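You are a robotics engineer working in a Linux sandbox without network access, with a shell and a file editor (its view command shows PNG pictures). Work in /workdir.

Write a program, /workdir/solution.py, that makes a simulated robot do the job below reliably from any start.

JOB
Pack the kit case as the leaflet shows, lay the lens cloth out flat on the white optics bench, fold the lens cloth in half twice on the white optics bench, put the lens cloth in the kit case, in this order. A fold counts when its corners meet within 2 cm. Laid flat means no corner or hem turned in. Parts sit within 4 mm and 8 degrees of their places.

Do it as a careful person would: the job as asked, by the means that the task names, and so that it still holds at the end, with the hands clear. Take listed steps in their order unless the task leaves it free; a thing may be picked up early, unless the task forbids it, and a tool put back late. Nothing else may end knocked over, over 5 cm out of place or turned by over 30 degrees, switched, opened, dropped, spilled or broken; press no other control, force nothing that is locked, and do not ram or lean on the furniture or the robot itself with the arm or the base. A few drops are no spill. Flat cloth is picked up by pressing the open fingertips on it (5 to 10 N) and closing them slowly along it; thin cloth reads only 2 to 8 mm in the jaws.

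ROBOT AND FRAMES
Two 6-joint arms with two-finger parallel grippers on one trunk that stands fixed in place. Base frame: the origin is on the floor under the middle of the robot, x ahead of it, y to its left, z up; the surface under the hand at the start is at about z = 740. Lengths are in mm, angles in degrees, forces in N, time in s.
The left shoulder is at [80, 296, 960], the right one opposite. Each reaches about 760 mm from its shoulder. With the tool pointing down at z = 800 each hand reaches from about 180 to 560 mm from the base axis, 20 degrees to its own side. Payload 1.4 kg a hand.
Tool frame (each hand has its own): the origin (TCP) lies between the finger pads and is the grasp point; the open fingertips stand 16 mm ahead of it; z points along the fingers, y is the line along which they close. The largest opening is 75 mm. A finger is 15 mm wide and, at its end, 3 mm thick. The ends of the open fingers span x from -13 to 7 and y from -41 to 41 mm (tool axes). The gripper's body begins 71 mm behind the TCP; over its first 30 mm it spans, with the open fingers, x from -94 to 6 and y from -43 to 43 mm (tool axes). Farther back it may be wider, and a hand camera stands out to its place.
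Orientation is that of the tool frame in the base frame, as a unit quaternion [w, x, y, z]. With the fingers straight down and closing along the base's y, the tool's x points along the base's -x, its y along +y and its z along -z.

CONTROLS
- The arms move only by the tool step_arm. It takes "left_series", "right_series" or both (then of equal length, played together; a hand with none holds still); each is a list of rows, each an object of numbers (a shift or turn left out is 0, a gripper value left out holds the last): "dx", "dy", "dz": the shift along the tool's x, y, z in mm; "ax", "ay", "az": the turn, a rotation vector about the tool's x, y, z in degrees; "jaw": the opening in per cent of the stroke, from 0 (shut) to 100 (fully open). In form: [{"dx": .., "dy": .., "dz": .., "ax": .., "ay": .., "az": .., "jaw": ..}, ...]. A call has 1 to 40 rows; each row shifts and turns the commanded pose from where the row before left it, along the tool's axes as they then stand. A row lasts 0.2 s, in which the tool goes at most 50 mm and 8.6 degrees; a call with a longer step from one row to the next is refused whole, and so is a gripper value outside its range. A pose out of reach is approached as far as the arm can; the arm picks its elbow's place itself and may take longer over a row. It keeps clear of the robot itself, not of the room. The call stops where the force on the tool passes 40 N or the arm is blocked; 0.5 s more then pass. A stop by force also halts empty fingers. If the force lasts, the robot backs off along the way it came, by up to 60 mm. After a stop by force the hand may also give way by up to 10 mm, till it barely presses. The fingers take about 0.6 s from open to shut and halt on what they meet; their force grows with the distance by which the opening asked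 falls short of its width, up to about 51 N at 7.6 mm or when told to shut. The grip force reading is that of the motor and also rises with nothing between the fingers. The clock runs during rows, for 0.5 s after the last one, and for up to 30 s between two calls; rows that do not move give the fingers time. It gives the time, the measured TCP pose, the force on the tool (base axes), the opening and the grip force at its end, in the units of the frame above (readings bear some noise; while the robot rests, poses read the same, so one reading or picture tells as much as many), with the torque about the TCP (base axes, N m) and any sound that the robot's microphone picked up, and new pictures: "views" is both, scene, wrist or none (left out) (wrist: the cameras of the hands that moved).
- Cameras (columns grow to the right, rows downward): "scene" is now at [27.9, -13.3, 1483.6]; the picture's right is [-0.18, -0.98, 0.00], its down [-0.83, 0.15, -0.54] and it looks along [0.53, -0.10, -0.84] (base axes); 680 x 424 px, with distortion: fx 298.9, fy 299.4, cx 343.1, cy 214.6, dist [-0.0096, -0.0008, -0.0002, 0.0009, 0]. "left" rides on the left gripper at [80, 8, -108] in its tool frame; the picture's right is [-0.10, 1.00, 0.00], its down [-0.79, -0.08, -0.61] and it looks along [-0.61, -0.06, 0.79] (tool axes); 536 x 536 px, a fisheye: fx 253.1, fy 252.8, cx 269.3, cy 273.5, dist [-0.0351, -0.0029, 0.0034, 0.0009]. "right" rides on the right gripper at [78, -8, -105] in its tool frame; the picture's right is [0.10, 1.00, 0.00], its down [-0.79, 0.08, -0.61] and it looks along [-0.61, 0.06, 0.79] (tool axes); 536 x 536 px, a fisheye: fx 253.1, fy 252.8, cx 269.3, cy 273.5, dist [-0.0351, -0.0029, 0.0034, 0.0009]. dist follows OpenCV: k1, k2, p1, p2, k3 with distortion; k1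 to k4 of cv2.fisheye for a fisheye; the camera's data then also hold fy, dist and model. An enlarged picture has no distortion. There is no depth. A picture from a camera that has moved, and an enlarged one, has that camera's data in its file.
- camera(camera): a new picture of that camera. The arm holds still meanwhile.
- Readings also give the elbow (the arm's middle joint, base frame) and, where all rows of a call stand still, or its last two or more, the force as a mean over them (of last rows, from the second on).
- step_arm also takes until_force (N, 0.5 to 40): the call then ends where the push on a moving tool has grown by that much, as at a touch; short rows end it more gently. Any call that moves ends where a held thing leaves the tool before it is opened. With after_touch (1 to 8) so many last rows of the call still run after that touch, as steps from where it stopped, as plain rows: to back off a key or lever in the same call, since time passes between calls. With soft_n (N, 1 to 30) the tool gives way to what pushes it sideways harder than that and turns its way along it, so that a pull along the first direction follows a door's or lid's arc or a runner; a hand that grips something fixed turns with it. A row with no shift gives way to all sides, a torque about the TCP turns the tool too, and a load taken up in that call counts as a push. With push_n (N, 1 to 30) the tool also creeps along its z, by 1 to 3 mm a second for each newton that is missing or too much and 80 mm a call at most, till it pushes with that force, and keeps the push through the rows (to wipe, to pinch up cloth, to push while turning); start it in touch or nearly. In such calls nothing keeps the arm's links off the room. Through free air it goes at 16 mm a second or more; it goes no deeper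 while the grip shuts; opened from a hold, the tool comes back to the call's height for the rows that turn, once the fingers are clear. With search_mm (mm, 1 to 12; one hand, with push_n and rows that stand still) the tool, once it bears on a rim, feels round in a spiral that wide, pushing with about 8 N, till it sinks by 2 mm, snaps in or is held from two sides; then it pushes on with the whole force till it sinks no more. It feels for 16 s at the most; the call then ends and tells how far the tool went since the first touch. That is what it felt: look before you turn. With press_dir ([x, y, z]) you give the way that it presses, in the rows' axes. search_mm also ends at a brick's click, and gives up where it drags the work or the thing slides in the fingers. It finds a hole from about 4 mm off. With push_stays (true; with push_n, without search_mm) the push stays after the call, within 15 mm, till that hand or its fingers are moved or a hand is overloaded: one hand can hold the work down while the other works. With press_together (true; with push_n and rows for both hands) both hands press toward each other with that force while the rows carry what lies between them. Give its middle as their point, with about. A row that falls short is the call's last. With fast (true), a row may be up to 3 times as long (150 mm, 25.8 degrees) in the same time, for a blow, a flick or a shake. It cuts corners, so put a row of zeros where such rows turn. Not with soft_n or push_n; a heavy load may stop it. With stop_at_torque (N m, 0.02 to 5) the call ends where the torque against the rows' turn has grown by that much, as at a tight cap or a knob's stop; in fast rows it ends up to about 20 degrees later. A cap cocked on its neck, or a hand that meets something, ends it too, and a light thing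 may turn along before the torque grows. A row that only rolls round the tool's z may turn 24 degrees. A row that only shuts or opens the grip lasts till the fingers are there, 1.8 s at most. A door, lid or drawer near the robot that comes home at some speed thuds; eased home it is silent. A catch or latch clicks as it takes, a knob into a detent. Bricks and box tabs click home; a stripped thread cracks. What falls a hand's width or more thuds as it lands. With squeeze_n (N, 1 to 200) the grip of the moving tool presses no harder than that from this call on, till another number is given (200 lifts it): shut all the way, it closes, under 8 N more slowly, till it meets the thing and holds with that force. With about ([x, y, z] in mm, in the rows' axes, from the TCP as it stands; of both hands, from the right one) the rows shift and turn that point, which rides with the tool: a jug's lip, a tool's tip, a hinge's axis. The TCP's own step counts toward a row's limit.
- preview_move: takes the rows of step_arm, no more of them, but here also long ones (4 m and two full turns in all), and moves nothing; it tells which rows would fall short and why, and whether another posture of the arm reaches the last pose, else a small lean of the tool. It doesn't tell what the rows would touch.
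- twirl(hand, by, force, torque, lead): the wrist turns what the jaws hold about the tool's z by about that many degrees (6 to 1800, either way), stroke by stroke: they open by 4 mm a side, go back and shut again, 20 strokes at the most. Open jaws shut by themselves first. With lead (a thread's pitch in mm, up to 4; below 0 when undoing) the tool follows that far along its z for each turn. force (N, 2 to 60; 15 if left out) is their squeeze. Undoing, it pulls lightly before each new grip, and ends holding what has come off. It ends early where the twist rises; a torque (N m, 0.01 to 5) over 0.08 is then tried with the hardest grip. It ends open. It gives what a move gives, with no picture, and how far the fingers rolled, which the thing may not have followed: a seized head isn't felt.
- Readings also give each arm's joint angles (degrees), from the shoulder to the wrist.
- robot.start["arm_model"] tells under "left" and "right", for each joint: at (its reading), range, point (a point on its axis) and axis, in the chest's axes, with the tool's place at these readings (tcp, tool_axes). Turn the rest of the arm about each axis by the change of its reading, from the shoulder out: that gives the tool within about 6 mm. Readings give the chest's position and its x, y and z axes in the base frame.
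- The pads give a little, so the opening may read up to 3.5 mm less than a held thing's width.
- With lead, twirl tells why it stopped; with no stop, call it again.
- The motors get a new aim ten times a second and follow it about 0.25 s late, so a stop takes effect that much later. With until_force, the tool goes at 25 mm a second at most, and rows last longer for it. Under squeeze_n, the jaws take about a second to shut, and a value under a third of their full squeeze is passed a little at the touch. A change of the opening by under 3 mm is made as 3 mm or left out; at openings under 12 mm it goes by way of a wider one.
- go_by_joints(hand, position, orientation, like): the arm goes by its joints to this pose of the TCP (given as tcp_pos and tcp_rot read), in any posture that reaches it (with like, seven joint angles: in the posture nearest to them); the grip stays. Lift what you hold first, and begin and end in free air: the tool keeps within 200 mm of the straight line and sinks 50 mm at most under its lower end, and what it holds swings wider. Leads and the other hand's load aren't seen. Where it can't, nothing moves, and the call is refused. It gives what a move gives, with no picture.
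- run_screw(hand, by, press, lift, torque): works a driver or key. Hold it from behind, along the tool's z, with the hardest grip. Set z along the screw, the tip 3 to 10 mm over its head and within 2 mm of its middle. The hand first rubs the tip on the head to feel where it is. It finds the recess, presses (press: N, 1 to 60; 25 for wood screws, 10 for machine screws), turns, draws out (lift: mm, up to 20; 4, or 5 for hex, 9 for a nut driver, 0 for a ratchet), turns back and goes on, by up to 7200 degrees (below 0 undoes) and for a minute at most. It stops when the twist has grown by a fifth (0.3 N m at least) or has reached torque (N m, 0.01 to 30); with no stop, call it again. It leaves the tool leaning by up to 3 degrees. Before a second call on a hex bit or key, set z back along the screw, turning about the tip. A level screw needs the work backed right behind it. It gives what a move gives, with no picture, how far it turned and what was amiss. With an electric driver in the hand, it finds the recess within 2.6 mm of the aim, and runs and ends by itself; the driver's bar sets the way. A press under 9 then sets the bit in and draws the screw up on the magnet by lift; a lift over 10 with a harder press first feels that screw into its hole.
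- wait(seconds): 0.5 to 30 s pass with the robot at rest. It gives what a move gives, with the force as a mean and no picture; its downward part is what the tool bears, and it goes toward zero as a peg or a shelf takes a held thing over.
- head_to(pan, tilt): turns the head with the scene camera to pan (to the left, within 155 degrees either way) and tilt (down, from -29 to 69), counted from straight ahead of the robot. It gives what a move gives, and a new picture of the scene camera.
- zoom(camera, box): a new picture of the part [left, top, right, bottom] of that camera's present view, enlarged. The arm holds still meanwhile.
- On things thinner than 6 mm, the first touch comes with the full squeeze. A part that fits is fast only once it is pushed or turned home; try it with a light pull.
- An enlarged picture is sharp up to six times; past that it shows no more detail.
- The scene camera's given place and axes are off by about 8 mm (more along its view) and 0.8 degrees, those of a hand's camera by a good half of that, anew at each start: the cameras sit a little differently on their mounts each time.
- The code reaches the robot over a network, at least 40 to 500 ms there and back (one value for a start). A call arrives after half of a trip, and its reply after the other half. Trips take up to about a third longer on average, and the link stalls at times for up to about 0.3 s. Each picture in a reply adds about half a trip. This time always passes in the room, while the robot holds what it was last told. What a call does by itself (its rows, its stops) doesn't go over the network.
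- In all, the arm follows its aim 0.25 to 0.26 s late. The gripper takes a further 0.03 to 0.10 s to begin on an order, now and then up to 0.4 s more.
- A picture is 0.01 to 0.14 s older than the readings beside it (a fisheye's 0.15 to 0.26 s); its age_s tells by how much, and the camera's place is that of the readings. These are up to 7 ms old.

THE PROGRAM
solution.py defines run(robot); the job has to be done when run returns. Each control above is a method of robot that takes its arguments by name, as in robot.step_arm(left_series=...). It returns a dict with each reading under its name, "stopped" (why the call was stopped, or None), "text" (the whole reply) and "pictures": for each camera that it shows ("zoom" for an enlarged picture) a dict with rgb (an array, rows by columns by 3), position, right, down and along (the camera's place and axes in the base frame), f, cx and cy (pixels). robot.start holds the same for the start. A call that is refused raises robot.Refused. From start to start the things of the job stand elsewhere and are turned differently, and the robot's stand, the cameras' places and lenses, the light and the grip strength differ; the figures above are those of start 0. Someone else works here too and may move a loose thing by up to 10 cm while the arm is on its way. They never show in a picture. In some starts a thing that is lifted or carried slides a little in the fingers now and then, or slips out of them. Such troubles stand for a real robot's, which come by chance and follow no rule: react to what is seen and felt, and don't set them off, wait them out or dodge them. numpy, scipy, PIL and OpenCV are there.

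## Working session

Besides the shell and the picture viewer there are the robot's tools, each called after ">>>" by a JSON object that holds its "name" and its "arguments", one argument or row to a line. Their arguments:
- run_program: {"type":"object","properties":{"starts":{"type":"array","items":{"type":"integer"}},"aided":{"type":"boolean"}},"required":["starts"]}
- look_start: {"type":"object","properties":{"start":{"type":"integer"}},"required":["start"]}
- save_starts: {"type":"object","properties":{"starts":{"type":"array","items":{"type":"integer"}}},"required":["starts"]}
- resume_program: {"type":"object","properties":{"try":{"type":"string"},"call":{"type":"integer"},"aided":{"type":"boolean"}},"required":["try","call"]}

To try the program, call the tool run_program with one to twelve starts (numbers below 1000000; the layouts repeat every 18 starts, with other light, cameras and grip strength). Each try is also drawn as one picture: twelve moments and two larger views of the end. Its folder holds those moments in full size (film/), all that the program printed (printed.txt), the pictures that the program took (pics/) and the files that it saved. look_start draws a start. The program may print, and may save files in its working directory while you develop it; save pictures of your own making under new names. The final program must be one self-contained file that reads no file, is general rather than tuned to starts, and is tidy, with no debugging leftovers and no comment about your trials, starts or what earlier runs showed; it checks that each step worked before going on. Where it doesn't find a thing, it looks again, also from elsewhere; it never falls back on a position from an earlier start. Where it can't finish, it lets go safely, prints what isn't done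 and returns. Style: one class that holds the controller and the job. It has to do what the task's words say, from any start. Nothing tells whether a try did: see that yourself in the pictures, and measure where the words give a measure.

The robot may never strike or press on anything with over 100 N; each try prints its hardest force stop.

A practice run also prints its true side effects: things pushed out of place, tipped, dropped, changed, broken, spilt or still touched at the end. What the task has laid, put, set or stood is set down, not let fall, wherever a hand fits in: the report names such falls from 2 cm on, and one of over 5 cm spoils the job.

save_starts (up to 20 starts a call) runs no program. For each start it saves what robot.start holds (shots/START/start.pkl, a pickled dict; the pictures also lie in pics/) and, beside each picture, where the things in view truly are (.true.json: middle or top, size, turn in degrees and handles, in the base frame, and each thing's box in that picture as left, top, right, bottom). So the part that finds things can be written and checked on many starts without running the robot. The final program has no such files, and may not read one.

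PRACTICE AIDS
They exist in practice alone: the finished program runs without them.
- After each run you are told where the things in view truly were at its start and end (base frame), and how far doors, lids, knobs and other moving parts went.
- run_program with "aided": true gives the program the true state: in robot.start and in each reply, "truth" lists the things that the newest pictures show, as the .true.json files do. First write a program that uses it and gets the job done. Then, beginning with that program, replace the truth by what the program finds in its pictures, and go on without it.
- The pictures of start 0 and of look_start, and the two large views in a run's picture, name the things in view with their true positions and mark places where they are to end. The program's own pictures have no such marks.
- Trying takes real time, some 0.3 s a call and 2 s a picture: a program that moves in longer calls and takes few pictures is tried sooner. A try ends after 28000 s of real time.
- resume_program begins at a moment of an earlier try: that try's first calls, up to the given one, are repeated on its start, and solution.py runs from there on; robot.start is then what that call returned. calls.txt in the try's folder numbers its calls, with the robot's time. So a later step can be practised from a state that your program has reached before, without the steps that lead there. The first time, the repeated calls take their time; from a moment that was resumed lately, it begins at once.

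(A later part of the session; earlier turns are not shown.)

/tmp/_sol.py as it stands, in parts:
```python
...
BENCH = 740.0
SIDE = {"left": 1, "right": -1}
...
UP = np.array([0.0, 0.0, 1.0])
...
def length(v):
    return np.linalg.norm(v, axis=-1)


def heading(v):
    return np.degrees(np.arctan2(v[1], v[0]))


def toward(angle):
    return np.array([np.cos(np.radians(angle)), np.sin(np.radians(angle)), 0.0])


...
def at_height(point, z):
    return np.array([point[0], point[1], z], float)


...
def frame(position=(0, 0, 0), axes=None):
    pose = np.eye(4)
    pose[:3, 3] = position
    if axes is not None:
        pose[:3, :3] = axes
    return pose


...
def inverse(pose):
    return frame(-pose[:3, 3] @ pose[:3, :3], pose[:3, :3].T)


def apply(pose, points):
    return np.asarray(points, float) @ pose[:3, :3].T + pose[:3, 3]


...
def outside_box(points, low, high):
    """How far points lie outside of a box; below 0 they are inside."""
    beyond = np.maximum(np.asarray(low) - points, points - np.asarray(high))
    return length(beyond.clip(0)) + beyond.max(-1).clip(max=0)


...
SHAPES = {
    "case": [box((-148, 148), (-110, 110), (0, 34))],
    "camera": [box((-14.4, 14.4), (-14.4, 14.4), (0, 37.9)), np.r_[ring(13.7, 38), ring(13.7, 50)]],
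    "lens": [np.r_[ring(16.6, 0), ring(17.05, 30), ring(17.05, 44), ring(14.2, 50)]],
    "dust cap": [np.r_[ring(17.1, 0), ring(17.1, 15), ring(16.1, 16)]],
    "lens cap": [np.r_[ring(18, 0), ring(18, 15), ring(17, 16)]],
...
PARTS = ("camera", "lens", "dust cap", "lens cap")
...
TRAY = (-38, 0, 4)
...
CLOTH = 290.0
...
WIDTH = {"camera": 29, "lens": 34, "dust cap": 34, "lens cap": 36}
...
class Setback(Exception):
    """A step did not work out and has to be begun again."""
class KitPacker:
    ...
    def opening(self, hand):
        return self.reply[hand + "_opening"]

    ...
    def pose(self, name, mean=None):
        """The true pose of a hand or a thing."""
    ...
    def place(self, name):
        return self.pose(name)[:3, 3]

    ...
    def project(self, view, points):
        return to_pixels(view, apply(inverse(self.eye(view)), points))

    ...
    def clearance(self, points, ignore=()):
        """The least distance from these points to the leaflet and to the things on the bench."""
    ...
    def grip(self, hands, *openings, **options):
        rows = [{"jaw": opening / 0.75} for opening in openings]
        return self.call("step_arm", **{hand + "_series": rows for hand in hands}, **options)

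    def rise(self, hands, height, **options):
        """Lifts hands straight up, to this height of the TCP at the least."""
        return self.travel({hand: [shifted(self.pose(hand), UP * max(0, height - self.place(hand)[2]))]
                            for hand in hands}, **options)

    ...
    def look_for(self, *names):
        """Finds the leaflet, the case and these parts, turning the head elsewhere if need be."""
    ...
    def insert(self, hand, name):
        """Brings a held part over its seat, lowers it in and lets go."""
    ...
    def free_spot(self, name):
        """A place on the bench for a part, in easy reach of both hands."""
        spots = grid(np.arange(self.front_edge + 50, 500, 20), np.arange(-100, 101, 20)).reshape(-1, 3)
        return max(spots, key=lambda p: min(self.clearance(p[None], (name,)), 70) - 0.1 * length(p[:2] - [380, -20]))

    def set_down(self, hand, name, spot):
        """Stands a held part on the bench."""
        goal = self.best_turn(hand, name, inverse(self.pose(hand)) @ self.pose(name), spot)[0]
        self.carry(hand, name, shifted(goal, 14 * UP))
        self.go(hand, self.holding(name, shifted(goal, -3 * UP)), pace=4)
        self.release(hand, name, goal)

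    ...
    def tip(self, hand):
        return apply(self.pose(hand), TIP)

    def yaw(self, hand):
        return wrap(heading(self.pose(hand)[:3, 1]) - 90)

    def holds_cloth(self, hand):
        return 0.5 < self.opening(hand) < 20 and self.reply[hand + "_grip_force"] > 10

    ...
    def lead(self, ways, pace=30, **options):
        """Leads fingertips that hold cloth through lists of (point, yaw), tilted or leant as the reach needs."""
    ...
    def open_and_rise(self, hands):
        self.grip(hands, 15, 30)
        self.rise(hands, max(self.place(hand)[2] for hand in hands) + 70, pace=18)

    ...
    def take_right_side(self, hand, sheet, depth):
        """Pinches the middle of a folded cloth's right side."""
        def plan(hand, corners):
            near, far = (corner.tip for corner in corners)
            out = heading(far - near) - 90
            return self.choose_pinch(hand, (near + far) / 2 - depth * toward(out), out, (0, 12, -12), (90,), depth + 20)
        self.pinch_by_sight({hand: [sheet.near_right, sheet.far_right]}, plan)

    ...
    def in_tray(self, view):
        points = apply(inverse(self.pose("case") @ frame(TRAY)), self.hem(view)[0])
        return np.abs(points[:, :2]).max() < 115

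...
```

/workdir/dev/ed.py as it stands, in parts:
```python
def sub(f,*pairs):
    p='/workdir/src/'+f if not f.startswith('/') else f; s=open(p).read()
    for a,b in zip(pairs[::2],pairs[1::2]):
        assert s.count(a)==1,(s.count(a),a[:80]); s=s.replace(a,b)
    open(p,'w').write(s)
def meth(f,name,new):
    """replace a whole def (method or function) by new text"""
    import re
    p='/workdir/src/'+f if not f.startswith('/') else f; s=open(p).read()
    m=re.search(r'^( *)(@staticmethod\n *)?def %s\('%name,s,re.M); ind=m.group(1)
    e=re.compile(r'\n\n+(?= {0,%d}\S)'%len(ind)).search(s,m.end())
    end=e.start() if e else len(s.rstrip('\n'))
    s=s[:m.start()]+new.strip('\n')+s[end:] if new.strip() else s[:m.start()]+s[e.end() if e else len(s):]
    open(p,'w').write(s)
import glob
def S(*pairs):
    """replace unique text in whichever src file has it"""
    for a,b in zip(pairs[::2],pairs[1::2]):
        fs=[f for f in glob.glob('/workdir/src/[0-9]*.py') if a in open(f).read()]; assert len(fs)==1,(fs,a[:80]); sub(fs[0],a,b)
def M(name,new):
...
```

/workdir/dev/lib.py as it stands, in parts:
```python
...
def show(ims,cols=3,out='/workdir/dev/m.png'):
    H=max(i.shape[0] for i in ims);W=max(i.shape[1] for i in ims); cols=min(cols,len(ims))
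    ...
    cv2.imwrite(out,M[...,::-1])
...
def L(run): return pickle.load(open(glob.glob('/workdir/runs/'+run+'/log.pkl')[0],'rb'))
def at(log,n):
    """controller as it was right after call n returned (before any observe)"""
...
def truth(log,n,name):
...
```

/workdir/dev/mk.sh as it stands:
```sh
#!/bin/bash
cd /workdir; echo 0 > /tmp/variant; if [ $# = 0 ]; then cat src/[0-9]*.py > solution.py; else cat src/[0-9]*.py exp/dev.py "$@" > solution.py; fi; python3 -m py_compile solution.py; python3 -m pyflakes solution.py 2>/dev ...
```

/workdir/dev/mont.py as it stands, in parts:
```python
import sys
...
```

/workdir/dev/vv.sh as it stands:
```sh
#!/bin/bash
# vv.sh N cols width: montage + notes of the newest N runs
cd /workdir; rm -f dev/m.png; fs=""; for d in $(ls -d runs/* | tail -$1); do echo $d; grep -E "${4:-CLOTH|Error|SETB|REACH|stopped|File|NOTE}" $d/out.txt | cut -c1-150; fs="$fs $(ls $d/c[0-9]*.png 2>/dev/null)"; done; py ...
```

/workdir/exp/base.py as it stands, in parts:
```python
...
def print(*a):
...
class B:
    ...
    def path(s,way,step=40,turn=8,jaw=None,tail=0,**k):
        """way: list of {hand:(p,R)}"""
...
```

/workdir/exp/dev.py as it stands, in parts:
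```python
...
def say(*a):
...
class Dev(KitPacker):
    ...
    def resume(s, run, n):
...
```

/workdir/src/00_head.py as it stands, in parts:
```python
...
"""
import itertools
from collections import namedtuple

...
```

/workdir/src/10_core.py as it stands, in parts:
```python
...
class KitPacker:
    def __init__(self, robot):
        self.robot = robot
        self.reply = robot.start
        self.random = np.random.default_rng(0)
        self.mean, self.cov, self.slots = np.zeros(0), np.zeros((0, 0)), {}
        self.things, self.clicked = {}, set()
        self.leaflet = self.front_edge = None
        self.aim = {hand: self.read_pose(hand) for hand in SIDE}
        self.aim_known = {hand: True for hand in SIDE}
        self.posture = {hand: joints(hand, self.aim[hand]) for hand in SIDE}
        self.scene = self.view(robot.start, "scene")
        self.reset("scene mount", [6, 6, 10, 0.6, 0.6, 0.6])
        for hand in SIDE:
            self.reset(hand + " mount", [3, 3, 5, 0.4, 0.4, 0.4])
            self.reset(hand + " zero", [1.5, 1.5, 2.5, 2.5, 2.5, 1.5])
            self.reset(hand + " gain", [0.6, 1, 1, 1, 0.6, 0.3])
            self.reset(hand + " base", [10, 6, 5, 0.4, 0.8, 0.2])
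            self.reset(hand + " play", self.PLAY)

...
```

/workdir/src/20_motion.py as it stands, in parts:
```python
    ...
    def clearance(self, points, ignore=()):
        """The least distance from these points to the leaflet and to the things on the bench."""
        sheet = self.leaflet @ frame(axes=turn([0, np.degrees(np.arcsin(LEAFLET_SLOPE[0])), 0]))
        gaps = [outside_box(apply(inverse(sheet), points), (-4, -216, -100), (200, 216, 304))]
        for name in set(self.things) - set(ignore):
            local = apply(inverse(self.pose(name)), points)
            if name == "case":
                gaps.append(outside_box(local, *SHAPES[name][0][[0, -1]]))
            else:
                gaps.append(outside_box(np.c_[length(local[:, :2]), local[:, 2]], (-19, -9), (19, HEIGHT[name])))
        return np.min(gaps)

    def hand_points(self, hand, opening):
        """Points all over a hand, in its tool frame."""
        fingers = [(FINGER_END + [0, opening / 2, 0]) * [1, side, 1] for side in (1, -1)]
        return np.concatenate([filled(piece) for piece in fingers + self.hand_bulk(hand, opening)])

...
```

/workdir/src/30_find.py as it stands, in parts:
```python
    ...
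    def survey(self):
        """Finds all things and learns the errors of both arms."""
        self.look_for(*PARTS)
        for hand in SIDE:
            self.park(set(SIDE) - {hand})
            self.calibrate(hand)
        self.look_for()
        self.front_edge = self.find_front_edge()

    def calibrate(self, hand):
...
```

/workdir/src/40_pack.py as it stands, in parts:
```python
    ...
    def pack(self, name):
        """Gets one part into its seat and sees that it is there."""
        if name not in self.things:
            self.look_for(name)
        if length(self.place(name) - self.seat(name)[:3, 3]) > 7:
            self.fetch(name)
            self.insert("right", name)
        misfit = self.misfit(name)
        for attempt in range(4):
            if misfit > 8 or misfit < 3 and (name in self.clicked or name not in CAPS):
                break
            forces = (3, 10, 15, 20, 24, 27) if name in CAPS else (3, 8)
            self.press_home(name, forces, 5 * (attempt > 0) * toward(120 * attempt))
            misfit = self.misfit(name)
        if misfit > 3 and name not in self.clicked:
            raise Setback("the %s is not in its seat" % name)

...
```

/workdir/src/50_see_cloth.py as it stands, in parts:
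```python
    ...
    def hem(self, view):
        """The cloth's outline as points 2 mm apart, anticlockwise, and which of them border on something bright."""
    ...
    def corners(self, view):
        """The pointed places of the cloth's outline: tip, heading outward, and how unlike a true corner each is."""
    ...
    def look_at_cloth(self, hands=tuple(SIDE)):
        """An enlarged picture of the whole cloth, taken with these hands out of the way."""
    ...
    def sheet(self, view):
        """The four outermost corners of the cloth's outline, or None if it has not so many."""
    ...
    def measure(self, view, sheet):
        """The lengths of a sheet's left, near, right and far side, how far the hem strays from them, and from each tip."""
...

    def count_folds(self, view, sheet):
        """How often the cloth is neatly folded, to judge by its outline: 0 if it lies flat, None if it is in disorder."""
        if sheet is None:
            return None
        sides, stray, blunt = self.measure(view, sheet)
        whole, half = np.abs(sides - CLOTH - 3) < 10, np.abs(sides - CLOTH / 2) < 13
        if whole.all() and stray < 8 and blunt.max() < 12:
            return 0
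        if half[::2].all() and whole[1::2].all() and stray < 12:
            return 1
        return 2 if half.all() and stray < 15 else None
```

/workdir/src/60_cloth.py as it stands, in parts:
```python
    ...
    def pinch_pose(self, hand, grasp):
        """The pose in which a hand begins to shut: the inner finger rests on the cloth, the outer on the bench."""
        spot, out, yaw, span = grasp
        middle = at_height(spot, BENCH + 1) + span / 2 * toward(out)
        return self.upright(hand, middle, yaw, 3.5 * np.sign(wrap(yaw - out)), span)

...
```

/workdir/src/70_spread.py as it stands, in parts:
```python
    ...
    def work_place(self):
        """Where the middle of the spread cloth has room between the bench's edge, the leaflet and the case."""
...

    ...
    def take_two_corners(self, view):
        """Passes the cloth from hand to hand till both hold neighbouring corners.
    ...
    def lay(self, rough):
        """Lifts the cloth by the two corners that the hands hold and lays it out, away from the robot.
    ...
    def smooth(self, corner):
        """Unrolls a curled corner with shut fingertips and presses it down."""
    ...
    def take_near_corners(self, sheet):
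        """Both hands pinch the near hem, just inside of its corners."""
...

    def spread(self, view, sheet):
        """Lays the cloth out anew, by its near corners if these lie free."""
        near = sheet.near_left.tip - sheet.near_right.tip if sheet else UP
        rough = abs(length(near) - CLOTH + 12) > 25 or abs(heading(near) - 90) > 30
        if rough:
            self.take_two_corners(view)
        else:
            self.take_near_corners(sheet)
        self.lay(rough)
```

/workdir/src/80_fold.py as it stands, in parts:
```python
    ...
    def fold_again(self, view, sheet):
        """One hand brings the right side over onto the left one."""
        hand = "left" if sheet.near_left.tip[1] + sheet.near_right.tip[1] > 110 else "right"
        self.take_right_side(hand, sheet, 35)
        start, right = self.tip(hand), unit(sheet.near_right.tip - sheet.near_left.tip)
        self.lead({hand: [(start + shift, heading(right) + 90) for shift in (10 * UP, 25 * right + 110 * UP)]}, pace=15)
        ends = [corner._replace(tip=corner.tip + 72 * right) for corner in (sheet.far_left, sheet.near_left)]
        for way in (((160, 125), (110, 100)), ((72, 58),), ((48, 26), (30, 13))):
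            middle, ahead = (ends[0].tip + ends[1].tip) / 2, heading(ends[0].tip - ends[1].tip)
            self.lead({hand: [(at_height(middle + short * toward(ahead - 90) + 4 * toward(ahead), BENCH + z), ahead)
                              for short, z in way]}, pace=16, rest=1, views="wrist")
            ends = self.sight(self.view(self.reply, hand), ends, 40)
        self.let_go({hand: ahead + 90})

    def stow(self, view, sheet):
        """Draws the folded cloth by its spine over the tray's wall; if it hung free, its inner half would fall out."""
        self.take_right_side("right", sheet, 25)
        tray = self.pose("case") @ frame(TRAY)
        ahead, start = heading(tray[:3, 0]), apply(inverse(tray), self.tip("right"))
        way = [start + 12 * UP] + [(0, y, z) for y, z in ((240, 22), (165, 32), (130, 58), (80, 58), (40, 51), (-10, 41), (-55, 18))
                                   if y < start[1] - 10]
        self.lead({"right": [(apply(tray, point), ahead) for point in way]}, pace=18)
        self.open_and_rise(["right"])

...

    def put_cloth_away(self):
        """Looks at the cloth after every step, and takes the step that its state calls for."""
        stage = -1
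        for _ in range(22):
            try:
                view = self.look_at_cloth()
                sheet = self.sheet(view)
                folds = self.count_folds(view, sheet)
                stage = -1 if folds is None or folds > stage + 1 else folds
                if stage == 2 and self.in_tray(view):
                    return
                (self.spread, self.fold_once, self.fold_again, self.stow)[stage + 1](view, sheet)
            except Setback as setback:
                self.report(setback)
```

View /workdir/dev/m.png

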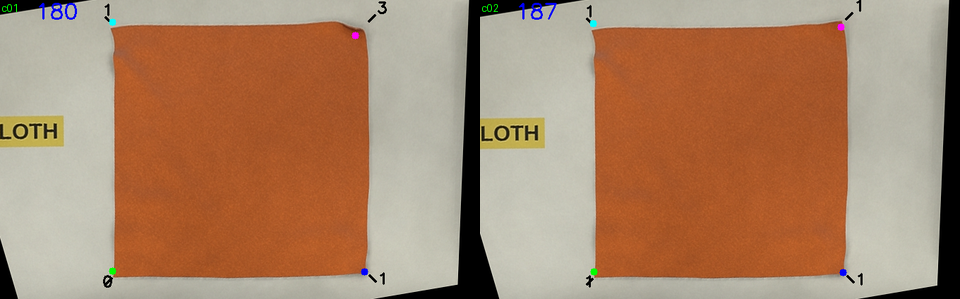

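```bash
cd /workdir && grep -E "^(18[89]|19[0-9]) " runs/054_start2/out.txt | cut -c1-110; python3 - <<'E'
import sys; sys.path.insert(0,'dev')
from lib import *
log=L('054_start2'); ims=[]
k,vs=at(log,188)
off=(k.place('case')-truth(log,187,'case')['centre'])*[1,1,0]; print('off',off,'edge',k.front_edge)
print(np.array(truth(log,187,'lens cloth')['own_corners'])+off)
for v in vs:
    im=v['rgb'].copy()
    for c in k.corners(v):
        print(v['camera'],c.tip,round(c.out),round(c.flaw,1)); cv2.circle(im,tuple(k.project(v,c.tip).astype(int).tolist()),4,(0,255,0),1)
    ims.append(im[100:450,90:450])
show(ims,2)
E
```

```text
188 t450/43 l [301.5 124.2 814.8] yaw -89 tilt 4 F [ 1 -1  0] op 47.8    
188 t450/43 r [ 303.3 -142.4  812. ] yaw -270 tilt 3 F [0 1 0] op 48.4    
189 t451/45 l [300.1 124.4 814.3] yaw -89 tilt 4 F [-1  0  0] op 47.8    
189 t451/45 r [ 303.2 -142.6  812. ] yaw -270 tilt 3 F [-1  0  0] op 48.4    
190 t452/46 l [299.9 124.9 782.4] yaw -89 tilt 4 F [0 0 0] op 47.8    
190 t452/46 r [ 303.6 -142.4  780.2] yaw -270 tilt 4 F [1 0 1] op 48.4    
191 t454/48 l [299.2 123.9 757.7] yaw -89 tilt 4 F [-1  0  3] op 47.8    
191 t454/48 r [ 304.1 -142.3  757.5] yaw -270 tilt 4 F [-2 -2  1] op 48.4    
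192 t455/52 l [298.7 123.4 756.8] yaw -90 tilt 3 F [1 0 7] op 47.6    
192 t455/52 r [ 302.6 -141.6  756.4] yaw -269 tilt 3 F [1 0 9] op 48.4    
193 t460/68 l [317.1 126.4 758.6] yaw -89 tilt 3 F [-1 -1  1] op 0.0 squee=200   
193 t460/68 r [ 316.9 -143.7  764. ] yaw -270 tilt 3 F [-3  1 10] op 1.7 squee=200   
194 t462/73 l [315.1 127.  779.5] yaw -90 tilt 3 F [ 0  0 -1] op 0.0   stopped in row 3 (left hand): the held 
off [11.7  6.  -0. ] edge 258.02244738401856
[[ 309.7 -152.   746. ]
 [ 310.7  139.   741. ]
 [ 600.7  140.   741. ]
 [ 596.7 -150.   756. ]]
right [ 614.6 -141.5  742. ] -15 2.2
right [591.3 140.8 742. ] 50 4.0
right [559.8 143.9 742. ] 87 4.1
right [506.8 128.5 742. ] 119 3.4
right [ 308.6 -154.9  742. ] -135 1.5
left [304.  137.4 742. ] 134 0.7
left [ 606.  -160.8  742. ] -45 3.3
left [592.9 134.  742. ] 43 0.9
```

View /workdir/dev/m.png

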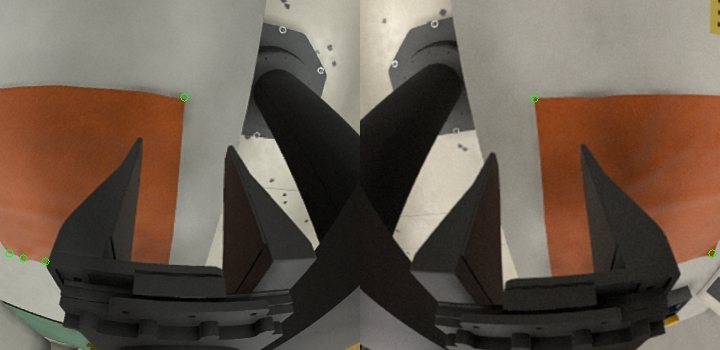

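```bash
cd /workdir && python3 - <<'E'
import sys; sys.path.insert(0,'dev')
from ed import *
S('''            self.rise(grasps, BENCH + 50, pace=15)
''','''            self.rise(grasps, BENCH + 50, pace=8, jaw=20)
''','+ 20 * toward(across - 90)','+ 23 * toward(across - 90)')
E
cat > exp/e31.py <<'E'
def main(k):
    k.resume('054_start2',185)
    for step in (k.fold_once,k.fold_again,k.stow):
        v=k.look_at_cloth(); sh=k.sheet(v); say('NOTE folds',k.count_folds(v,sh)); step(v,sh)
    v=k.look_at_cloth(); sh=k.sheet(v); say('NOTE folds',k.count_folds(v,sh),k.in_tray(v))
E
dev/mk.sh exp/e31.py
```

```text
(no output)
```

>>> {"name": "resume_program", "arguments": {
  "try": "054_start2",
  "call": 185,
  "aided": true
}}

```text
start 2: the program ran to its end; ended at 544 s after 41 calls; force stops 0; side effects: none; picture: runs/055_start2/film.png
truly, at the start (base frame, mm): vision camera middle [576.0, -184.0, 765.0], turned -124.0 degrees; camera lens middle [466.0, -75.0, 765.0], turned 121.0 degrees; dust cap middle [387.0, -229.0, 748.0], turned 40.0 degrees; lens cap middle [566.0, -73.0, 748.0], turned -89.0 degrees; lens cloth middle [431.0, 240.0, 763.0], its own corners [[408.0, 292.0, 741.0], [462.0, 242.0, 741.0], [488.0, 109.0, 741.0], [409.0, 245.0, 786.0]], 20% lying open; white optics bench top [555.0, -80.0, 740.0], turned -90.0 degrees; kit case top [410.0, -405.0, 744.0], turned -90.0 degrees; kit case middle [448.0, -405.0, 757.0], turned -90.0 degrees
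truly, at the end (base frame, mm): vision camera middle [556.0, -352.0, 769.0], turned 180.0 degrees; camera lens middle [557.0, -459.0, 769.0], turned 77.0 degrees; dust cap middle [556.0, -352.0, 798.0], turned 26.0 degrees; lens cap middle [557.0, -459.0, 796.0], turned -134.0 degrees; lens cloth middle [414.0, -401.0, 749.0], its own corners [[486.0, -335.0, 753.0], [489.0, -332.0, 747.0], [488.0, -330.0, 745.0], [484.0, -352.0, 751.0]], 26% lying open; white optics bench top [555.0, -80.0, 740.0], turned -90.0 degrees; kit case top [410.0, -405.0, 744.0], turned -90.0 degrees; kit case middle [448.0, -405.0, 757.0], turned -90.0 degrees
```

```bash
cd /workdir && dev/vv.sh 1 3 480
```

```text
runs/055_start2
CLOTH 187 open 0.98 sides [291 290 290 287] z [ 6  1  1 16] seen [291 292 294 290] 4.2 [2 1 2 3] x 304..604
NOTE folds 0
NOTE pinch 193 l [319 128 745] yaw -90 tilt 3 op 0.6 r [ 325 -141  743] yaw 90 tilt 3 op 2.0
CLOTH 200 open 0.51 sides [291   4 286   7] z [11  5  1 11] seen [144 299 150 289] 6.0 [1 1 1 2] x 357..514
NOTE folds 1
NOTE pinch 206 r [ 433 -133  743] yaw -1 tilt 3 op 3.2
CLOTH 214 open 0.26 sides [ 7  3 17 12] z [10  4  1 10] seen [143 148 156 147] 3.9 [1 2 4 1] x 348..515
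NOTE folds 2
NOTE pinch 220 r [423 -51 746] yaw -8 tilt 3 op 2.9
CLOTH 226 open 0.26 sides [ 7  3 23 17] z [13  7  5 11] seen [146 152 147 160] 5.3 [1 2 3 1] x 350..505
NOTE folds None True
```

View /workdir/dev/m.png

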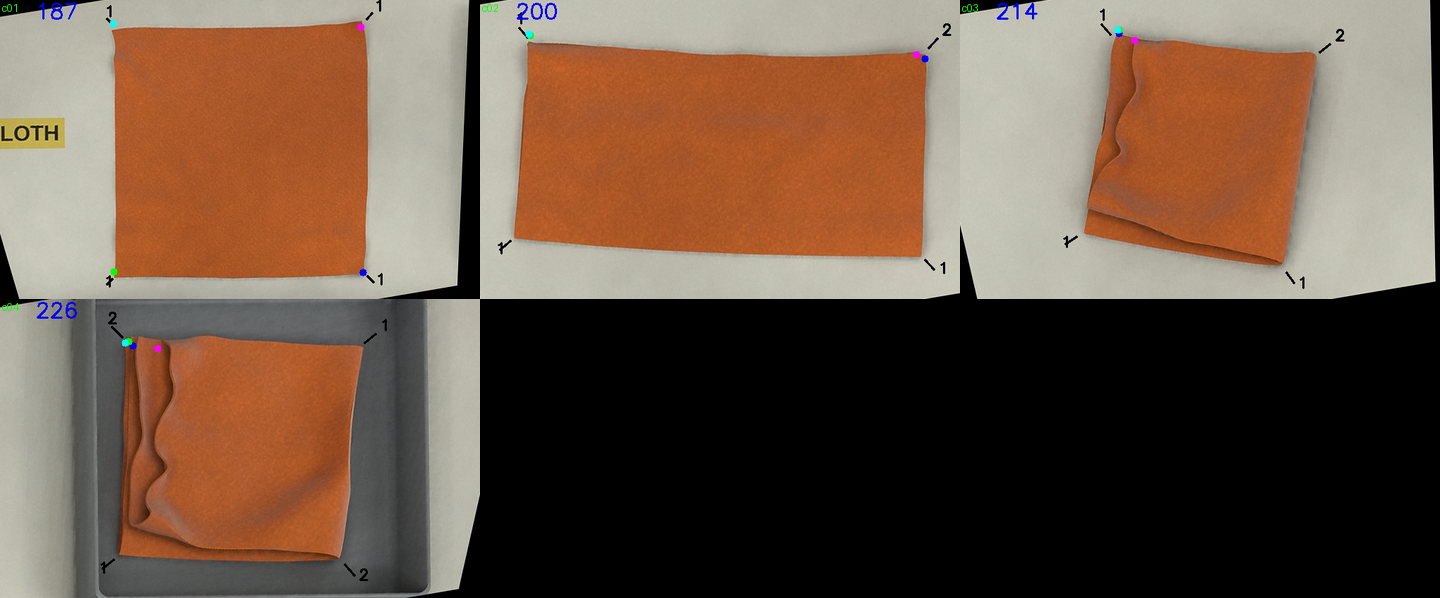

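```bash
cd /workdir
python3 - <<'E'
import sys; sys.path.insert(0,'dev')
from ed import *
S('((48, 26), (30, 13))','((44, 26), (23, 13))','+ 4 * toward(ahead)','+ 2 * toward(ahead)')
S('''                gaps.append(outside_box(local, *SHAPES[name][0][[0, -1]]))
''','''                hollow = outside_box(local - TRAY, (-103, -103, -200), (103, 103, 900))
                gaps.append(np.maximum(outside_box(local, *SHAPES[name][0][[0, -1]]), -hollow))
''')
S('''    def hand_points(self, hand, opening):''','''    def over_tray(self, points, margin=0):
        return np.abs(apply(inverse(self.pose("case")), points) - TRAY)[..., :2].max() < 107 + margin

    def ground(self, point):
        """The place under a point on the bench or on the tray's floor."""
        return at_height(point, BENCH + TRAY[2] * self.over_tray(point))

    def hand_points(self, hand, opening):''')
S('middle = at_height(spot, BENCH + 1) + span / 2 * toward(out)','middle = self.ground(spot) + UP + span / 2 * toward(out)')
M('spread','''
    def spread(self, view, sheet):
        """Lays the cloth out anew, by its near corners if these lie free."""
        rough = True
        if sheet:
            left, near, right, _ = self.measure(view, sheet)[0]
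            skew = heading(sheet.near_left.tip - sheet.near_right.tip) - 90
            rough = abs(near - CLOTH + 12) > 25 or abs(skew) > 30 or left + right < 1.3 * CLOTH
        if rough:
            self.take_two_corners(view)
        else:
            self.take_near_corners(sheet)
        self.lay(rough)
''')
M('in_tray','')
M('put_cloth_away','''
    def put_cloth_away(self):
        """Looks at the cloth after every step, and takes the step that its state calls for."""
        smoothed = False
        for _ in range(16):
            view = self.look_at_cloth()
            sheet = self.sheet(view)
            folds = self.count_folds(view, sheet)
            self.folds = -1 if folds is None or folds > self.folds + 1 else folds
            if self.folds == 2 and self.over_tray(self.hem(view)[0], 8):
                return
            curled = np.flatnonzero(self.measure(view, sheet)[2] > 5) if self.folds == 0 and not smoothed else []
            smoothed = len(curled) > 0
            for index in curled:
                self.smooth(sheet[index])
            if not smoothed:
                (self.spread, self.fold_once, self.fold_again, self.stow)[self.folds + 1](view, sheet)
        raise Setback("the cloth does not stay in shape")

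    def drop_off(self, hands):
        """Sets cloth that these hands hold down on the bench."""
        tips = {hand: self.tip(hand) for hand in hands}
        middle = np.mean(list(tips.values()), 0)
        way = [at_height(middle, BENCH + 25)] if self.clearance(middle[None] - 25 * UP) > 15 else [middle]
        if middle[2] > BENCH + 150:
            place = self.work_place()
            way = [at_height(place, BENCH + z) for z in (330, 420, 25)]
        self.lead({hand: [(tips[hand] - middle + point, self.yaw(hand)) for point in way] for hand in hands})
        self.open_and_rise(hands)
''')
S('''        self.take_right_side("right", sheet, 25)
''','''        self.look_for()
        self.take_right_side("right", sheet, 25)
''')
S('''        self.leaflet = self.front_edge = None
''','''        self.leaflet = self.front_edge = None
        self.folds = -1
''')
S('''        whole, half = np.abs(sides - CLOTH - 3) < 10, np.abs(sides - CLOTH / 2) < 13
''','''        whole, half = np.abs(sides - CLOTH - 3) < 11, np.abs(sides - CLOTH / 2 - 4) < 16
''')
M('recover','')
S('''        if name not in self.things:
            self.look_for(name)
        if length(''','''        if name not in self.things:
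            self.look_for(name)
        self.at_work = name
        if length(''','self.leaflet = self.front_edge = None','self.leaflet = self.front_edge = self.at_work = None')
open('/workdir/src/90_run.py','w').write('''
    # ------------------------------------------------------------------ the job

    def free_hands(self):
        """Sets down what the hands hold and lifts them clear. The part at work has to be found anew."""
        name = self.at_work
        hand = self.things.get(name, [None])[0]
        if hand in SIDE and self.opening(hand) > WIDTH[name] - 9:
            self.rise([hand], BENCH + 100, pace=8)
            self.set_down(hand, name, frame(self.free_spot(name)))
        self.things.pop(name, None)
        holders = [hand for hand in SIDE if name is None and self.holds_cloth(hand)]
        if holders:
            self.drop_off(holders)
        for hand in SIDE:
            if self.place(hand)[2] < BENCH + 120:
                self.grip([hand], 52, 52)
                self.rise([hand], BENCH + 130, pace=15)

    def succeeds(self, *steps):
        try:
            for step in steps:
                step()
        except (Setback, self.robot.Refused) as setback:
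            print("Setback:", setback)
            return False
        return True

    def do_job(self):
        steps = [("finding the things", self.survey)]
        steps += [("packing the " + name, functools.partial(self.pack, name)) for name in PARTS]
        steps += [("spreading, folding and stowing the cloth", self.put_cloth_away)]
        while steps and any(self.succeeds(self.free_hands, steps[0][1]) for _ in range(8)):
            self.at_work = None
            print("Done:", steps.pop(0)[0])
        if steps:
            any(self.succeeds(self.free_hands, functools.partial(self.park, SIDE)) for _ in range(3))
            print("Not done:", "; ".join(title for title, _ in steps))


def run(robot):
    KitPacker(robot).do_job()
''')
S('import itertools\n','import functools\nimport itertools\n')
E
cat >> exp/dev.py <<'E'
def print(*a): say('SETBACK' if a[0] == 'Setback:' else 'NOTE', *a)
_cf = Dev.count_folds
def _cf2(s, v, sh): r = _cf(s, v, sh); say('NOTE folds', r); return r
Dev.count_folds = _cf2
def limit(n):
    def call(s, control, _c=Dev.call, **a):
        if len(s.log) > n: raise SystemError('enough')
        return _c(s, control, **a)
    Dev.call = call
E
cat > exp/full.py <<'E'
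limit(330)
def main(k): k.do_job()
E
dev/mk.sh exp/full.py
```

```text
(no output)
```

>>> {"name": "run_program", "arguments": {
  "starts": [0,1,4,5,6,9,10,12,13,15,16,17],
  "aided": true
}}

```text
start 0: the program ran to its end; ended at 595 s after 267 calls; force stops 0; side effects: none; picture: runs/056_start0/film.png
truly, at the start (base frame, mm): vision camera middle [560.0, 79.0, 765.0], turned -160.0 degrees; camera lens middle [351.0, 141.0, 765.0], turned 131.0 degrees; dust cap middle [464.0, 131.0, 748.0], turned 33.0 degrees; lens cap middle [443.0, -41.0, 748.0], turned -111.0 degrees; lens cloth middle [498.0, 399.0, 759.0], its own corners [[455.0, 454.0, 741.0], [518.0, 403.0, 741.0], [588.0, 308.0, 741.0], [580.0, 405.0, 742.0]], 20% lying open; white optics bench top [555.0, 120.0, 740.0], turned -90.0 degrees; kit case top [410.0, -205.0, 744.0], turned -90.0 degrees; kit case middle [448.0, -205.0, 757.0], turned -90.0 degrees; leaflet middle [717.0, 151.0, 873.0], turned -95.0 degrees
truly, at the end (base frame, mm): vision camera middle [556.0, -152.0, 769.0], turned 180.0 degrees; camera lens middle [556.0, -259.0, 769.0], turned 71.0 degrees; dust cap middle [556.0, -152.0, 798.0], turned 3.0 degrees; lens cap middle [556.0, -259.0, 796.0], turned -170.0 degrees; lens cloth middle [444.0, 152.0, 747.0], its own corners [[331.0, 243.0, 741.0], [518.0, 182.0, 741.0], [549.0, 15.0, 741.0], [356.0, 12.0, 754.0]], 65% lying open; white optics bench top [555.0, 120.0, 740.0], turned -90.0 degrees; kit case top [410.0, -205.0, 744.0], turned -90.0 degrees

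start 1: the program ran to its end; ended at 508 s after 235 calls; force stops 0; side effects: none; picture: runs/056_start1/film.png
truly, at the start (base frame, mm): vision camera middle [482.0, -136.0, 765.0], turned 140.0 degrees; camera lens middle [545.0, -20.0, 765.0], turned -37.0 degrees; dust cap middle [380.0, -102.0, 748.0], turned 70.0 degrees; lens cap middle [686.0, -204.0, 748.0], turned 78.0 degrees; lens cloth middle [482.0, 329.0, 760.0], its own corners [[452.0, 390.0, 741.0], [506.0, 338.0, 747.0], [555.0, 216.0, 741.0], [546.0, 269.0, 744.0]], 21% lying open; white optics bench top [605.0, -30.0, 740.0], turned -90.0 degrees; kit case top [460.0, -355.0, 744.0], turned -90.0 degrees; kit case middle [498.0, -355.0, 757.0], turned -90.0 degrees
truly, at the end (base frame, mm): vision camera middle [605.0, -301.0, 769.0], turned 90.0 degrees; camera lens middle [605.0, -408.0, 769.0], turned -91.0 degrees; dust cap middle [605.0, -301.0, 798.0], turned 41.0 degrees; lens cap middle [605.0, -408.0, 796.0], turned 64.0 degrees; lens cloth middle [458.0, -350.0, 749.0], its own corners [[543.0, -282.0, 751.0], [519.0, -299.0, 761.0], [517.0, -278.0, 745.0], [537.0, -282.0, 745.0]], 28% lying open; white optics bench top [605.0, -30.0, 740.0], turned -90.0 degrees; kit case top [460.0, -355.0, 744.0], turned -90.0 degrees; kit case middle [498.0, -355.0, 757.0], turned -90.0 degrees

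start 4: the program ran to its end; ended at 563 s after 272 calls; force stops 0; side effects: lens cloth on the floor; picture: runs/056_start4/film.png
truly, at the start (base frame, mm): vision camera middle [477.0, -101.0, 765.0], turned 147.0 degrees; camera lens middle [536.0, 35.0, 765.0], turned -97.0 degrees; dust cap middle [482.0, 60.0, 748.0], turned -76.0 degrees; lens cap middle [574.0, -24.0, 748.0], turned 88.0 degrees; lens cloth middle [486.0, 295.0, 760.0], its own corners [[434.0, 344.0, 741.0], [494.0, 303.0, 741.0], [594.0, 205.0, 741.0], [458.0, 271.0, 774.0]], 19% lying open; white optics bench top [555.0, 70.0, 740.0], turned -90.0 degrees; kit case top [410.0, -255.0, 744.0], turned -90.0 degrees; kit case middle [448.0, -255.0, 757.0], turned -90.0 degrees
truly, at the end (base frame, mm): vision camera middle [556.0, -201.0, 769.0], turned 90.0 degrees; camera lens middle [556.0, -309.0, 769.0], turned -127.0 degrees; dust cap middle [556.0, -201.0, 798.0], turned -108.0 degrees; lens cap middle [556.0, -309.0, 796.0], turned 53.0 degrees; lens cloth middle [222.0, -448.0, 18.0], its own corners [[291.0, -401.0, 1.0], [222.0, -348.0, 10.0], [258.0, -512.0, 15.0], [217.0, -535.0, 1.0]], 26% lying open; white optics bench top [555.0, 70.0, 740.0], turned -90.0 degrees; kit case top [410.0, -255.0, 744.0], turned -90.0 degrees; kit case middle [448.0, -255.0, 757.0], turned -90.0 degrees

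start 5: the program ran to its end; ended at 669 s after 330 calls; force stops 0; side effects: lens cloth is still touched; picture: runs/056_start5/film.png
truly, at the start (base frame, mm): vision camera middle [475.0, -211.0, 765.0], turned -106.0 degrees; camera lens middle [523.0, -100.0, 765.0], turned -37.0 degrees; dust cap middle [416.0, -83.0, 748.0], turned -168.0 degrees; lens cap middle [610.0, -145.0, 748.0], turned 8.0 degrees; lens cloth middle [503.0, 167.0, 760.0], its own corners [[509.0, 248.0, 741.0], [516.0, 155.0, 741.0], [483.0, 16.0, 741.0], [534.0, 175.0, 784.0]], 20% lying open; white optics bench top [555.0, -80.0, 740.0], turned -90.0 degrees; kit case top [410.0, -405.0, 744.0], turned -90.0 degrees; kit case middle [448.0, -405.0, 757.0], turned -90.0 degrees; leaflet middle [750.0, -41.0, 873.0], turned -91.0 degrees
truly, at the end (base frame, mm): lens cloth middle [488.0, -8.0, 743.0], its own corners [[390.0, -164.0, 741.0], [554.0, -136.0, 743.0], [583.0, 147.0, 742.0], [382.0, 115.0, 741.0]], 76% lying open; white optics bench top [555.0, -80.0, 740.0], turned -90.0 degrees; kit case middle [448.0, -405.0, 757.0], turned -90.0 degrees; leaflet middle [750.0, -41.0, 873.0], turned -91.0 degrees

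start 6: the program ran to its end; ended at 568 s after 242 calls; force stops 0; side effects: none; picture: runs/056_start6/film.png
truly, at the start (base frame, mm): vision camera middle [491.0, -123.0, 765.0], turned -29.0 degrees; camera lens middle [322.0, -232.0, 765.0], turned 62.0 degrees; dust cap middle [586.0, -213.0, 748.0], turned 26.0 degrees; lens cap middle [570.0, -135.0, 748.0], turned 40.0 degrees; lens cloth middle [485.0, 167.0, 759.0], its own corners [[481.0, 245.0, 741.0], [503.0, 156.0, 741.0], [509.0, 32.0, 751.0], [555.0, 118.0, 743.0]], 21% lying open; white optics bench top [555.0, -130.0, 740.0], turned -90.0 degrees; kit case top [410.0, -455.0, 744.0], turned -90.0 degrees; kit case middle [448.0, -455.0, 757.0], turned -90.0 degrees
truly, at the end (base frame, mm): dust cap middle [556.0, -401.0, 798.0], turned -4.0 degrees; lens cap middle [555.0, -509.0, 796.0], turned -4.0 degrees; lens cloth middle [443.0, -16.0, 743.0], its own corners [[306.0, -173.0, 741.0], [577.0, -130.0, 749.0], [565.0, 141.0, 752.0], [320.0, 96.0, 750.0]], 90% lying open; white optics bench top [555.0, -130.0, 740.0], turned -90.0 degrees; kit case middle [448.0, -455.0, 757.0], turned -90.0 degrees; leaflet middle [753.0, -113.0, 873.0], turned -88.0 degrees

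start 9: the program ran to its end; ended at 601 s after 272 calls; force stops 1, the hardest at 40 N; side effects: none; picture: runs/056_start9/film.png
truly, at the start (base frame, mm): vision camera middle [506.0, -152.0, 765.0], turned -113.0 degrees; camera lens middle [562.0, -63.0, 765.0], turned -42.0 degrees; dust cap middle [381.0, -68.0, 748.0], turned 40.0 degrees; lens cap middle [483.0, 11.0, 748.0], turned 77.0 degrees; lens cloth middle [430.0, 273.0, 758.0], its own corners [[401.0, 336.0, 741.0], [459.0, 271.0, 741.0], [494.0, 141.0, 741.0], [393.0, 274.0, 777.0]], 22% lying open; white optics bench top [555.0, 20.0, 740.0], turned -90.0 degrees; kit case top [410.0, -305.0, 744.0], turned -90.0 degrees; kit case middle [448.0, -305.0, 757.0], turned -90.0 degrees; leaflet middle [725.0, 111.0, 873.0], turned -89.0 degrees
truly, at the end (base frame, mm): vision camera middle [556.0, -251.0, 769.0], turned -90.0 degrees; camera lens middle [558.0, -359.0, 769.0], turned -73.0 degrees; dust cap middle [556.0, -251.0, 798.0], turned 10.0 degrees; lens cap middle [558.0, -359.0, 796.0], turned 45.0 degrees; lens cloth middle [454.0, 9.0, 741.0], its own corners [[318.0, -145.0, 746.0], [313.0, 135.0, 741.0], [594.0, 166.0, 741.0], [598.0, -119.0, 750.0]], 100% lying open; white optics bench top [555.0, 20.0, 740.0], turned -90.0 degrees; kit case top [410.0, -305.0, 744.0], turned -90.0 degrees; kit case middle [448.0, -305.0, 757.0], turned -90.0 degrees

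start 10: the program ran to its end; ended at 770 s after 330 calls; force stops 0; side effects: none; picture: runs/056_start10/film.png
truly, at the start (base frame, mm): vision camera middle [395.0, 115.0, 765.0], turned 153.0 degrees; camera lens middle [563.0, 64.0, 765.0], turned 145.0 degrees; dust cap middle [386.0, -39.0, 748.0], turned 63.0 degrees; lens cap middle [534.0, 147.0, 748.0], turned 178.0 degrees; lens cloth middle [489.0, 440.0, 756.0], its own corners [[441.0, 500.0, 741.0], [512.0, 438.0, 741.0], [606.0, 343.0, 741.0], [467.0, 455.0, 776.0]], 21% lying open; white optics bench top [555.0, 120.0, 740.0], turned -90.0 degrees; kit case top [410.0, -205.0, 744.0], turned -90.0 degrees; kit case middle [448.0, -205.0, 757.0], turned -90.0 degrees; leaflet middle [735.0, 81.0, 873.0], turned -95.0 degrees
truly, at the end (base frame, mm): vision camera middle [556.0, -151.0, 769.0], turned 90.0 degrees; dust cap middle [556.0, -151.0, 798.0], turned 33.0 degrees; lens cloth middle [476.0, 84.0, 745.0], its own corners [[575.0, -48.0, 753.0], [386.0, -67.0, 754.0], [316.0, 206.0, 742.0], [588.0, 231.0, 741.0]], 80% lying open; white optics bench top [555.0, 120.0, 740.0], turned -90.0 degrees; kit case top [410.0, -205.0, 744.0], turned -90.0 degrees; kit case middle [448.0, -205.0, 757.0], turned -90.0 degrees; leaflet middle [735.0, 81.0, 873.0], turned -95.0 degrees

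start 12: the program ran to its end; ended at 703 s after 330 calls; force stops 0; side effects: lens cloth is still touched; picture: runs/056_start12/film.png
truly, at the start (base frame, mm): vision camera middle [489.0, -26.0, 765.0], turned -128.0 degrees; camera lens middle [555.0, -95.0, 765.0], turned 78.0 degrees; dust cap middle [390.0, -163.0, 748.0], turned 20.0 degrees; lens cap middle [545.0, -181.0, 748.0], turned -34.0 degrees; lens cloth middle [534.0, 214.0, 762.0], its own corners [[513.0, 278.0, 741.0], [562.0, 211.0, 741.0], [588.0, 81.0, 741.0], [501.0, 222.0, 774.0]], 21% lying open; white optics bench top [605.0, -30.0, 740.0], turned -90.0 degrees; kit case top [460.0, -355.0, 744.0], turned -90.0 degrees; kit case middle [498.0, -355.0, 757.0], turned -90.0 degrees
truly, at the end (base frame, mm): vision camera middle [606.0, -302.0, 769.0], turned -180.0 degrees; camera lens middle [606.0, -409.0, 769.0], turned 48.0 degrees; dust cap middle [606.0, -302.0, 798.0], turned 5.0 degrees; lens cap middle [606.0, -409.0, 796.0], turned -64.0 degrees; lens cloth middle [456.0, -27.0, 748.0], its own corners [[368.0, 0.0, 741.0], [451.0, -134.0, 761.0], [330.0, 46.0, 746.0], [528.0, 48.0, 741.0]], 46% lying open; white optics bench top [605.0, -30.0, 740.0], turned -90.0 degrees; kit case top [460.0, -355.0, 744.0], turned -90.0 degrees; kit case middle [498.0, -355.0, 757.0], turned -90.0 degrees; leaflet middle [795.0, -65.0, 873.0], turned -90.0 degrees

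start 13: the program ran to its end; ended at 721 s after 330 calls; force stops 0; side effects: lens cloth is still touched; picture: runs/056_start13/film.png
truly, at the start (base frame, mm): vision camera middle [451.0, -237.0, 765.0], turned -73.0 degrees; camera lens middle [380.0, -245.0, 765.0], turned -162.0 degrees; dust cap middle [465.0, -158.0, 748.0], turned 168.0 degrees; lens cap middle [382.0, -180.0, 748.0], turned 158.0 degrees; lens cloth middle [371.0, 186.0, 755.0], its own corners [[370.0, 250.0, 741.0], [405.0, 178.0, 741.0], [428.0, 51.0, 741.0], [263.0, 132.0, 741.0]], 29% lying open; white optics bench top [505.0, -80.0, 740.0], turned -90.0 degrees; kit case top [360.0, -405.0, 744.0], turned -90.0 degrees; kit case middle [398.0, -405.0, 757.0], turned -90.0 degrees; leaflet middle [673.0, -49.0, 873.0], turned -85.0 degrees
truly, at the end (base frame, mm): dust cap middle [505.0, -352.0, 798.0], turned 146.0 degrees; lens cap middle [506.0, -459.0, 796.0], turned 127.0 degrees; lens cloth middle [402.0, 211.0, 979.0], its own corners [[418.0, 196.0, 801.0], [340.0, 213.0, 951.0], [375.0, 232.0, 1152.0], [367.0, 138.0, 911.0]], 11% lying open; white optics bench top [505.0, -80.0, 740.0], turned -90.0 degrees; thumb nut middle [520.0, 765.0, 749.0], turned -90.0 degrees

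start 15: the program ran to its end; ended at 663 s after 330 calls; force stops 0; side effects: lens cloth is still touched; picture: runs/056_start15/film.png
truly, at the start (base frame, mm): vision camera middle [571.0, -282.0, 765.0], turned 108.0 degrees; camera lens middle [369.0, -237.0, 765.0], turned -18.0 degrees; dust cap middle [468.0, -131.0, 748.0], turned -14.0 degrees; lens cap middle [464.0, -246.0, 748.0], turned 96.0 degrees; lens cloth middle [450.0, 204.0, 761.0], its own corners [[442.0, 261.0, 741.0], [477.0, 195.0, 741.0], [499.0, 77.0, 741.0], [413.0, 171.0, 755.0]], 19% lying open; white optics bench top [505.0, -130.0, 740.0], turned -90.0 degrees; kit case top [360.0, -455.0, 744.0], turned -90.0 degrees; kit case middle [398.0, -455.0, 757.0], turned -90.0 degrees
truly, at the end (base frame, mm): vision camera middle [506.0, -402.0, 769.0], turned 90.0 degrees; lens cap middle [506.0, -509.0, 796.0], turned 67.0 degrees; lens cloth middle [375.0, 103.0, 748.0], its own corners [[415.0, 259.0, 741.0], [392.0, 66.0, 751.0], [393.0, -47.0, 742.0], [339.0, 128.0, 745.0]], 43% lying open; white optics bench top [505.0, -130.0, 740.0], turned -90.0 degrees; leaflet middle [707.0, -147.0, 873.0], turned -90.0 degrees; kit case middle [398.0, -455.0, 757.0], turned -90.0 degrees

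start 16: the program ran to its end; ended at 705 s after 312 calls; force stops 0; side effects: none; picture: runs/056_start16/film.png
truly, at the start (base frame, mm): vision camera middle [501.0, -34.0, 765.0], turned 82.0 degrees; camera lens middle [541.0, 19.0, 765.0], turned -179.0 degrees; dust cap middle [417.0, -28.0, 748.0], turned -109.0 degrees; lens cap middle [355.0, -81.0, 748.0], turned 161.0 degrees; lens cloth middle [556.0, 366.0, 761.0], its own corners [[543.0, 429.0, 741.0], [580.0, 357.0, 741.0], [588.0, 234.0, 741.0], [608.0, 293.0, 762.0]], 20% lying open; white optics bench top [605.0, 70.0, 740.0], turned -90.0 degrees; kit case top [460.0, -255.0, 744.0], turned -90.0 degrees; kit case middle [498.0, -255.0, 757.0], turned -90.0 degrees; leaflet middle [706.0, 94.0, 873.0], turned -87.0 degrees
truly, at the end (base frame, mm): vision camera middle [606.0, -201.0, 769.0], turned 90.0 degrees; camera lens middle [607.0, -310.0, 769.0], turned 151.0 degrees; dust cap middle [606.0, -202.0, 799.0], turned -124.0 degrees; lens cap middle [607.0, -309.0, 797.0], turned 130.0 degrees; lens cloth middle [458.0, 40.0, 742.0], its own corners [[593.0, 189.0, 745.0], [613.0, -91.0, 741.0], [322.0, -116.0, 744.0], [313.0, 167.0, 753.0]], 98% lying open; white optics bench top [605.0, 70.0, 740.0], turned -90.0 degrees; kit case top [460.0, -255.0, 744.0], turned -90.0 degrees

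start 17: the program ran to its end; ended at 331 s after 150 calls; force stops 0; side effects: lens cloth is still touched; picture: runs/056_start17/film.png
truly, at the start (base frame, mm): vision camera middle [545.0, -197.0, 765.0], turned 39.0 degrees; camera lens middle [503.0, -135.0, 765.0], turned 13.0 degrees; dust cap middle [436.0, -202.0, 748.0], turned 13.0 degrees; lens cap middle [320.0, -110.0, 748.0], turned 53.0 degrees; lens cloth middle [442.0, 260.0, 759.0], its own corners [[397.0, 316.0, 741.0], [458.0, 250.0, 741.0], [526.0, 161.0, 741.0], [479.0, 295.0, 741.0]], 22% lying open; white optics bench top [555.0, -80.0, 740.0], turned -90.0 degrees; kit case top [410.0, -405.0, 744.0], turned -90.0 degrees; kit case middle [448.0, -405.0, 757.0], turned -90.0 degrees
truly, at the end (base frame, mm): vision camera middle [556.0, -353.0, 769.0], turned 0.0 degrees; camera lens middle [555.0, -459.0, 769.0], turned -18.0 degrees; dust cap middle [556.0, -353.0, 798.0], turned -3.0 degrees; lens cap middle [555.0, -459.0, 796.0], turned 5.0 degrees; lens cloth middle [373.0, -11.0, 760.0], its own corners [[391.0, -168.0, 814.0], [369.0, -57.0, 783.0], [350.0, 179.0, 741.0], [346.0, -31.0, 741.0]], 33% lying open; white optics bench top [555.0, -80.0, 740.0], turned -90.0 degrees; kit case top [410.0, -405.0, 744.0], turned -90.0 degrees; kit case middle [448.0, -405.0, 757.0], turned -90.0 degrees; leaflet middle [730.0, -37.0, 873.0], turned -99.0 degrees
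```

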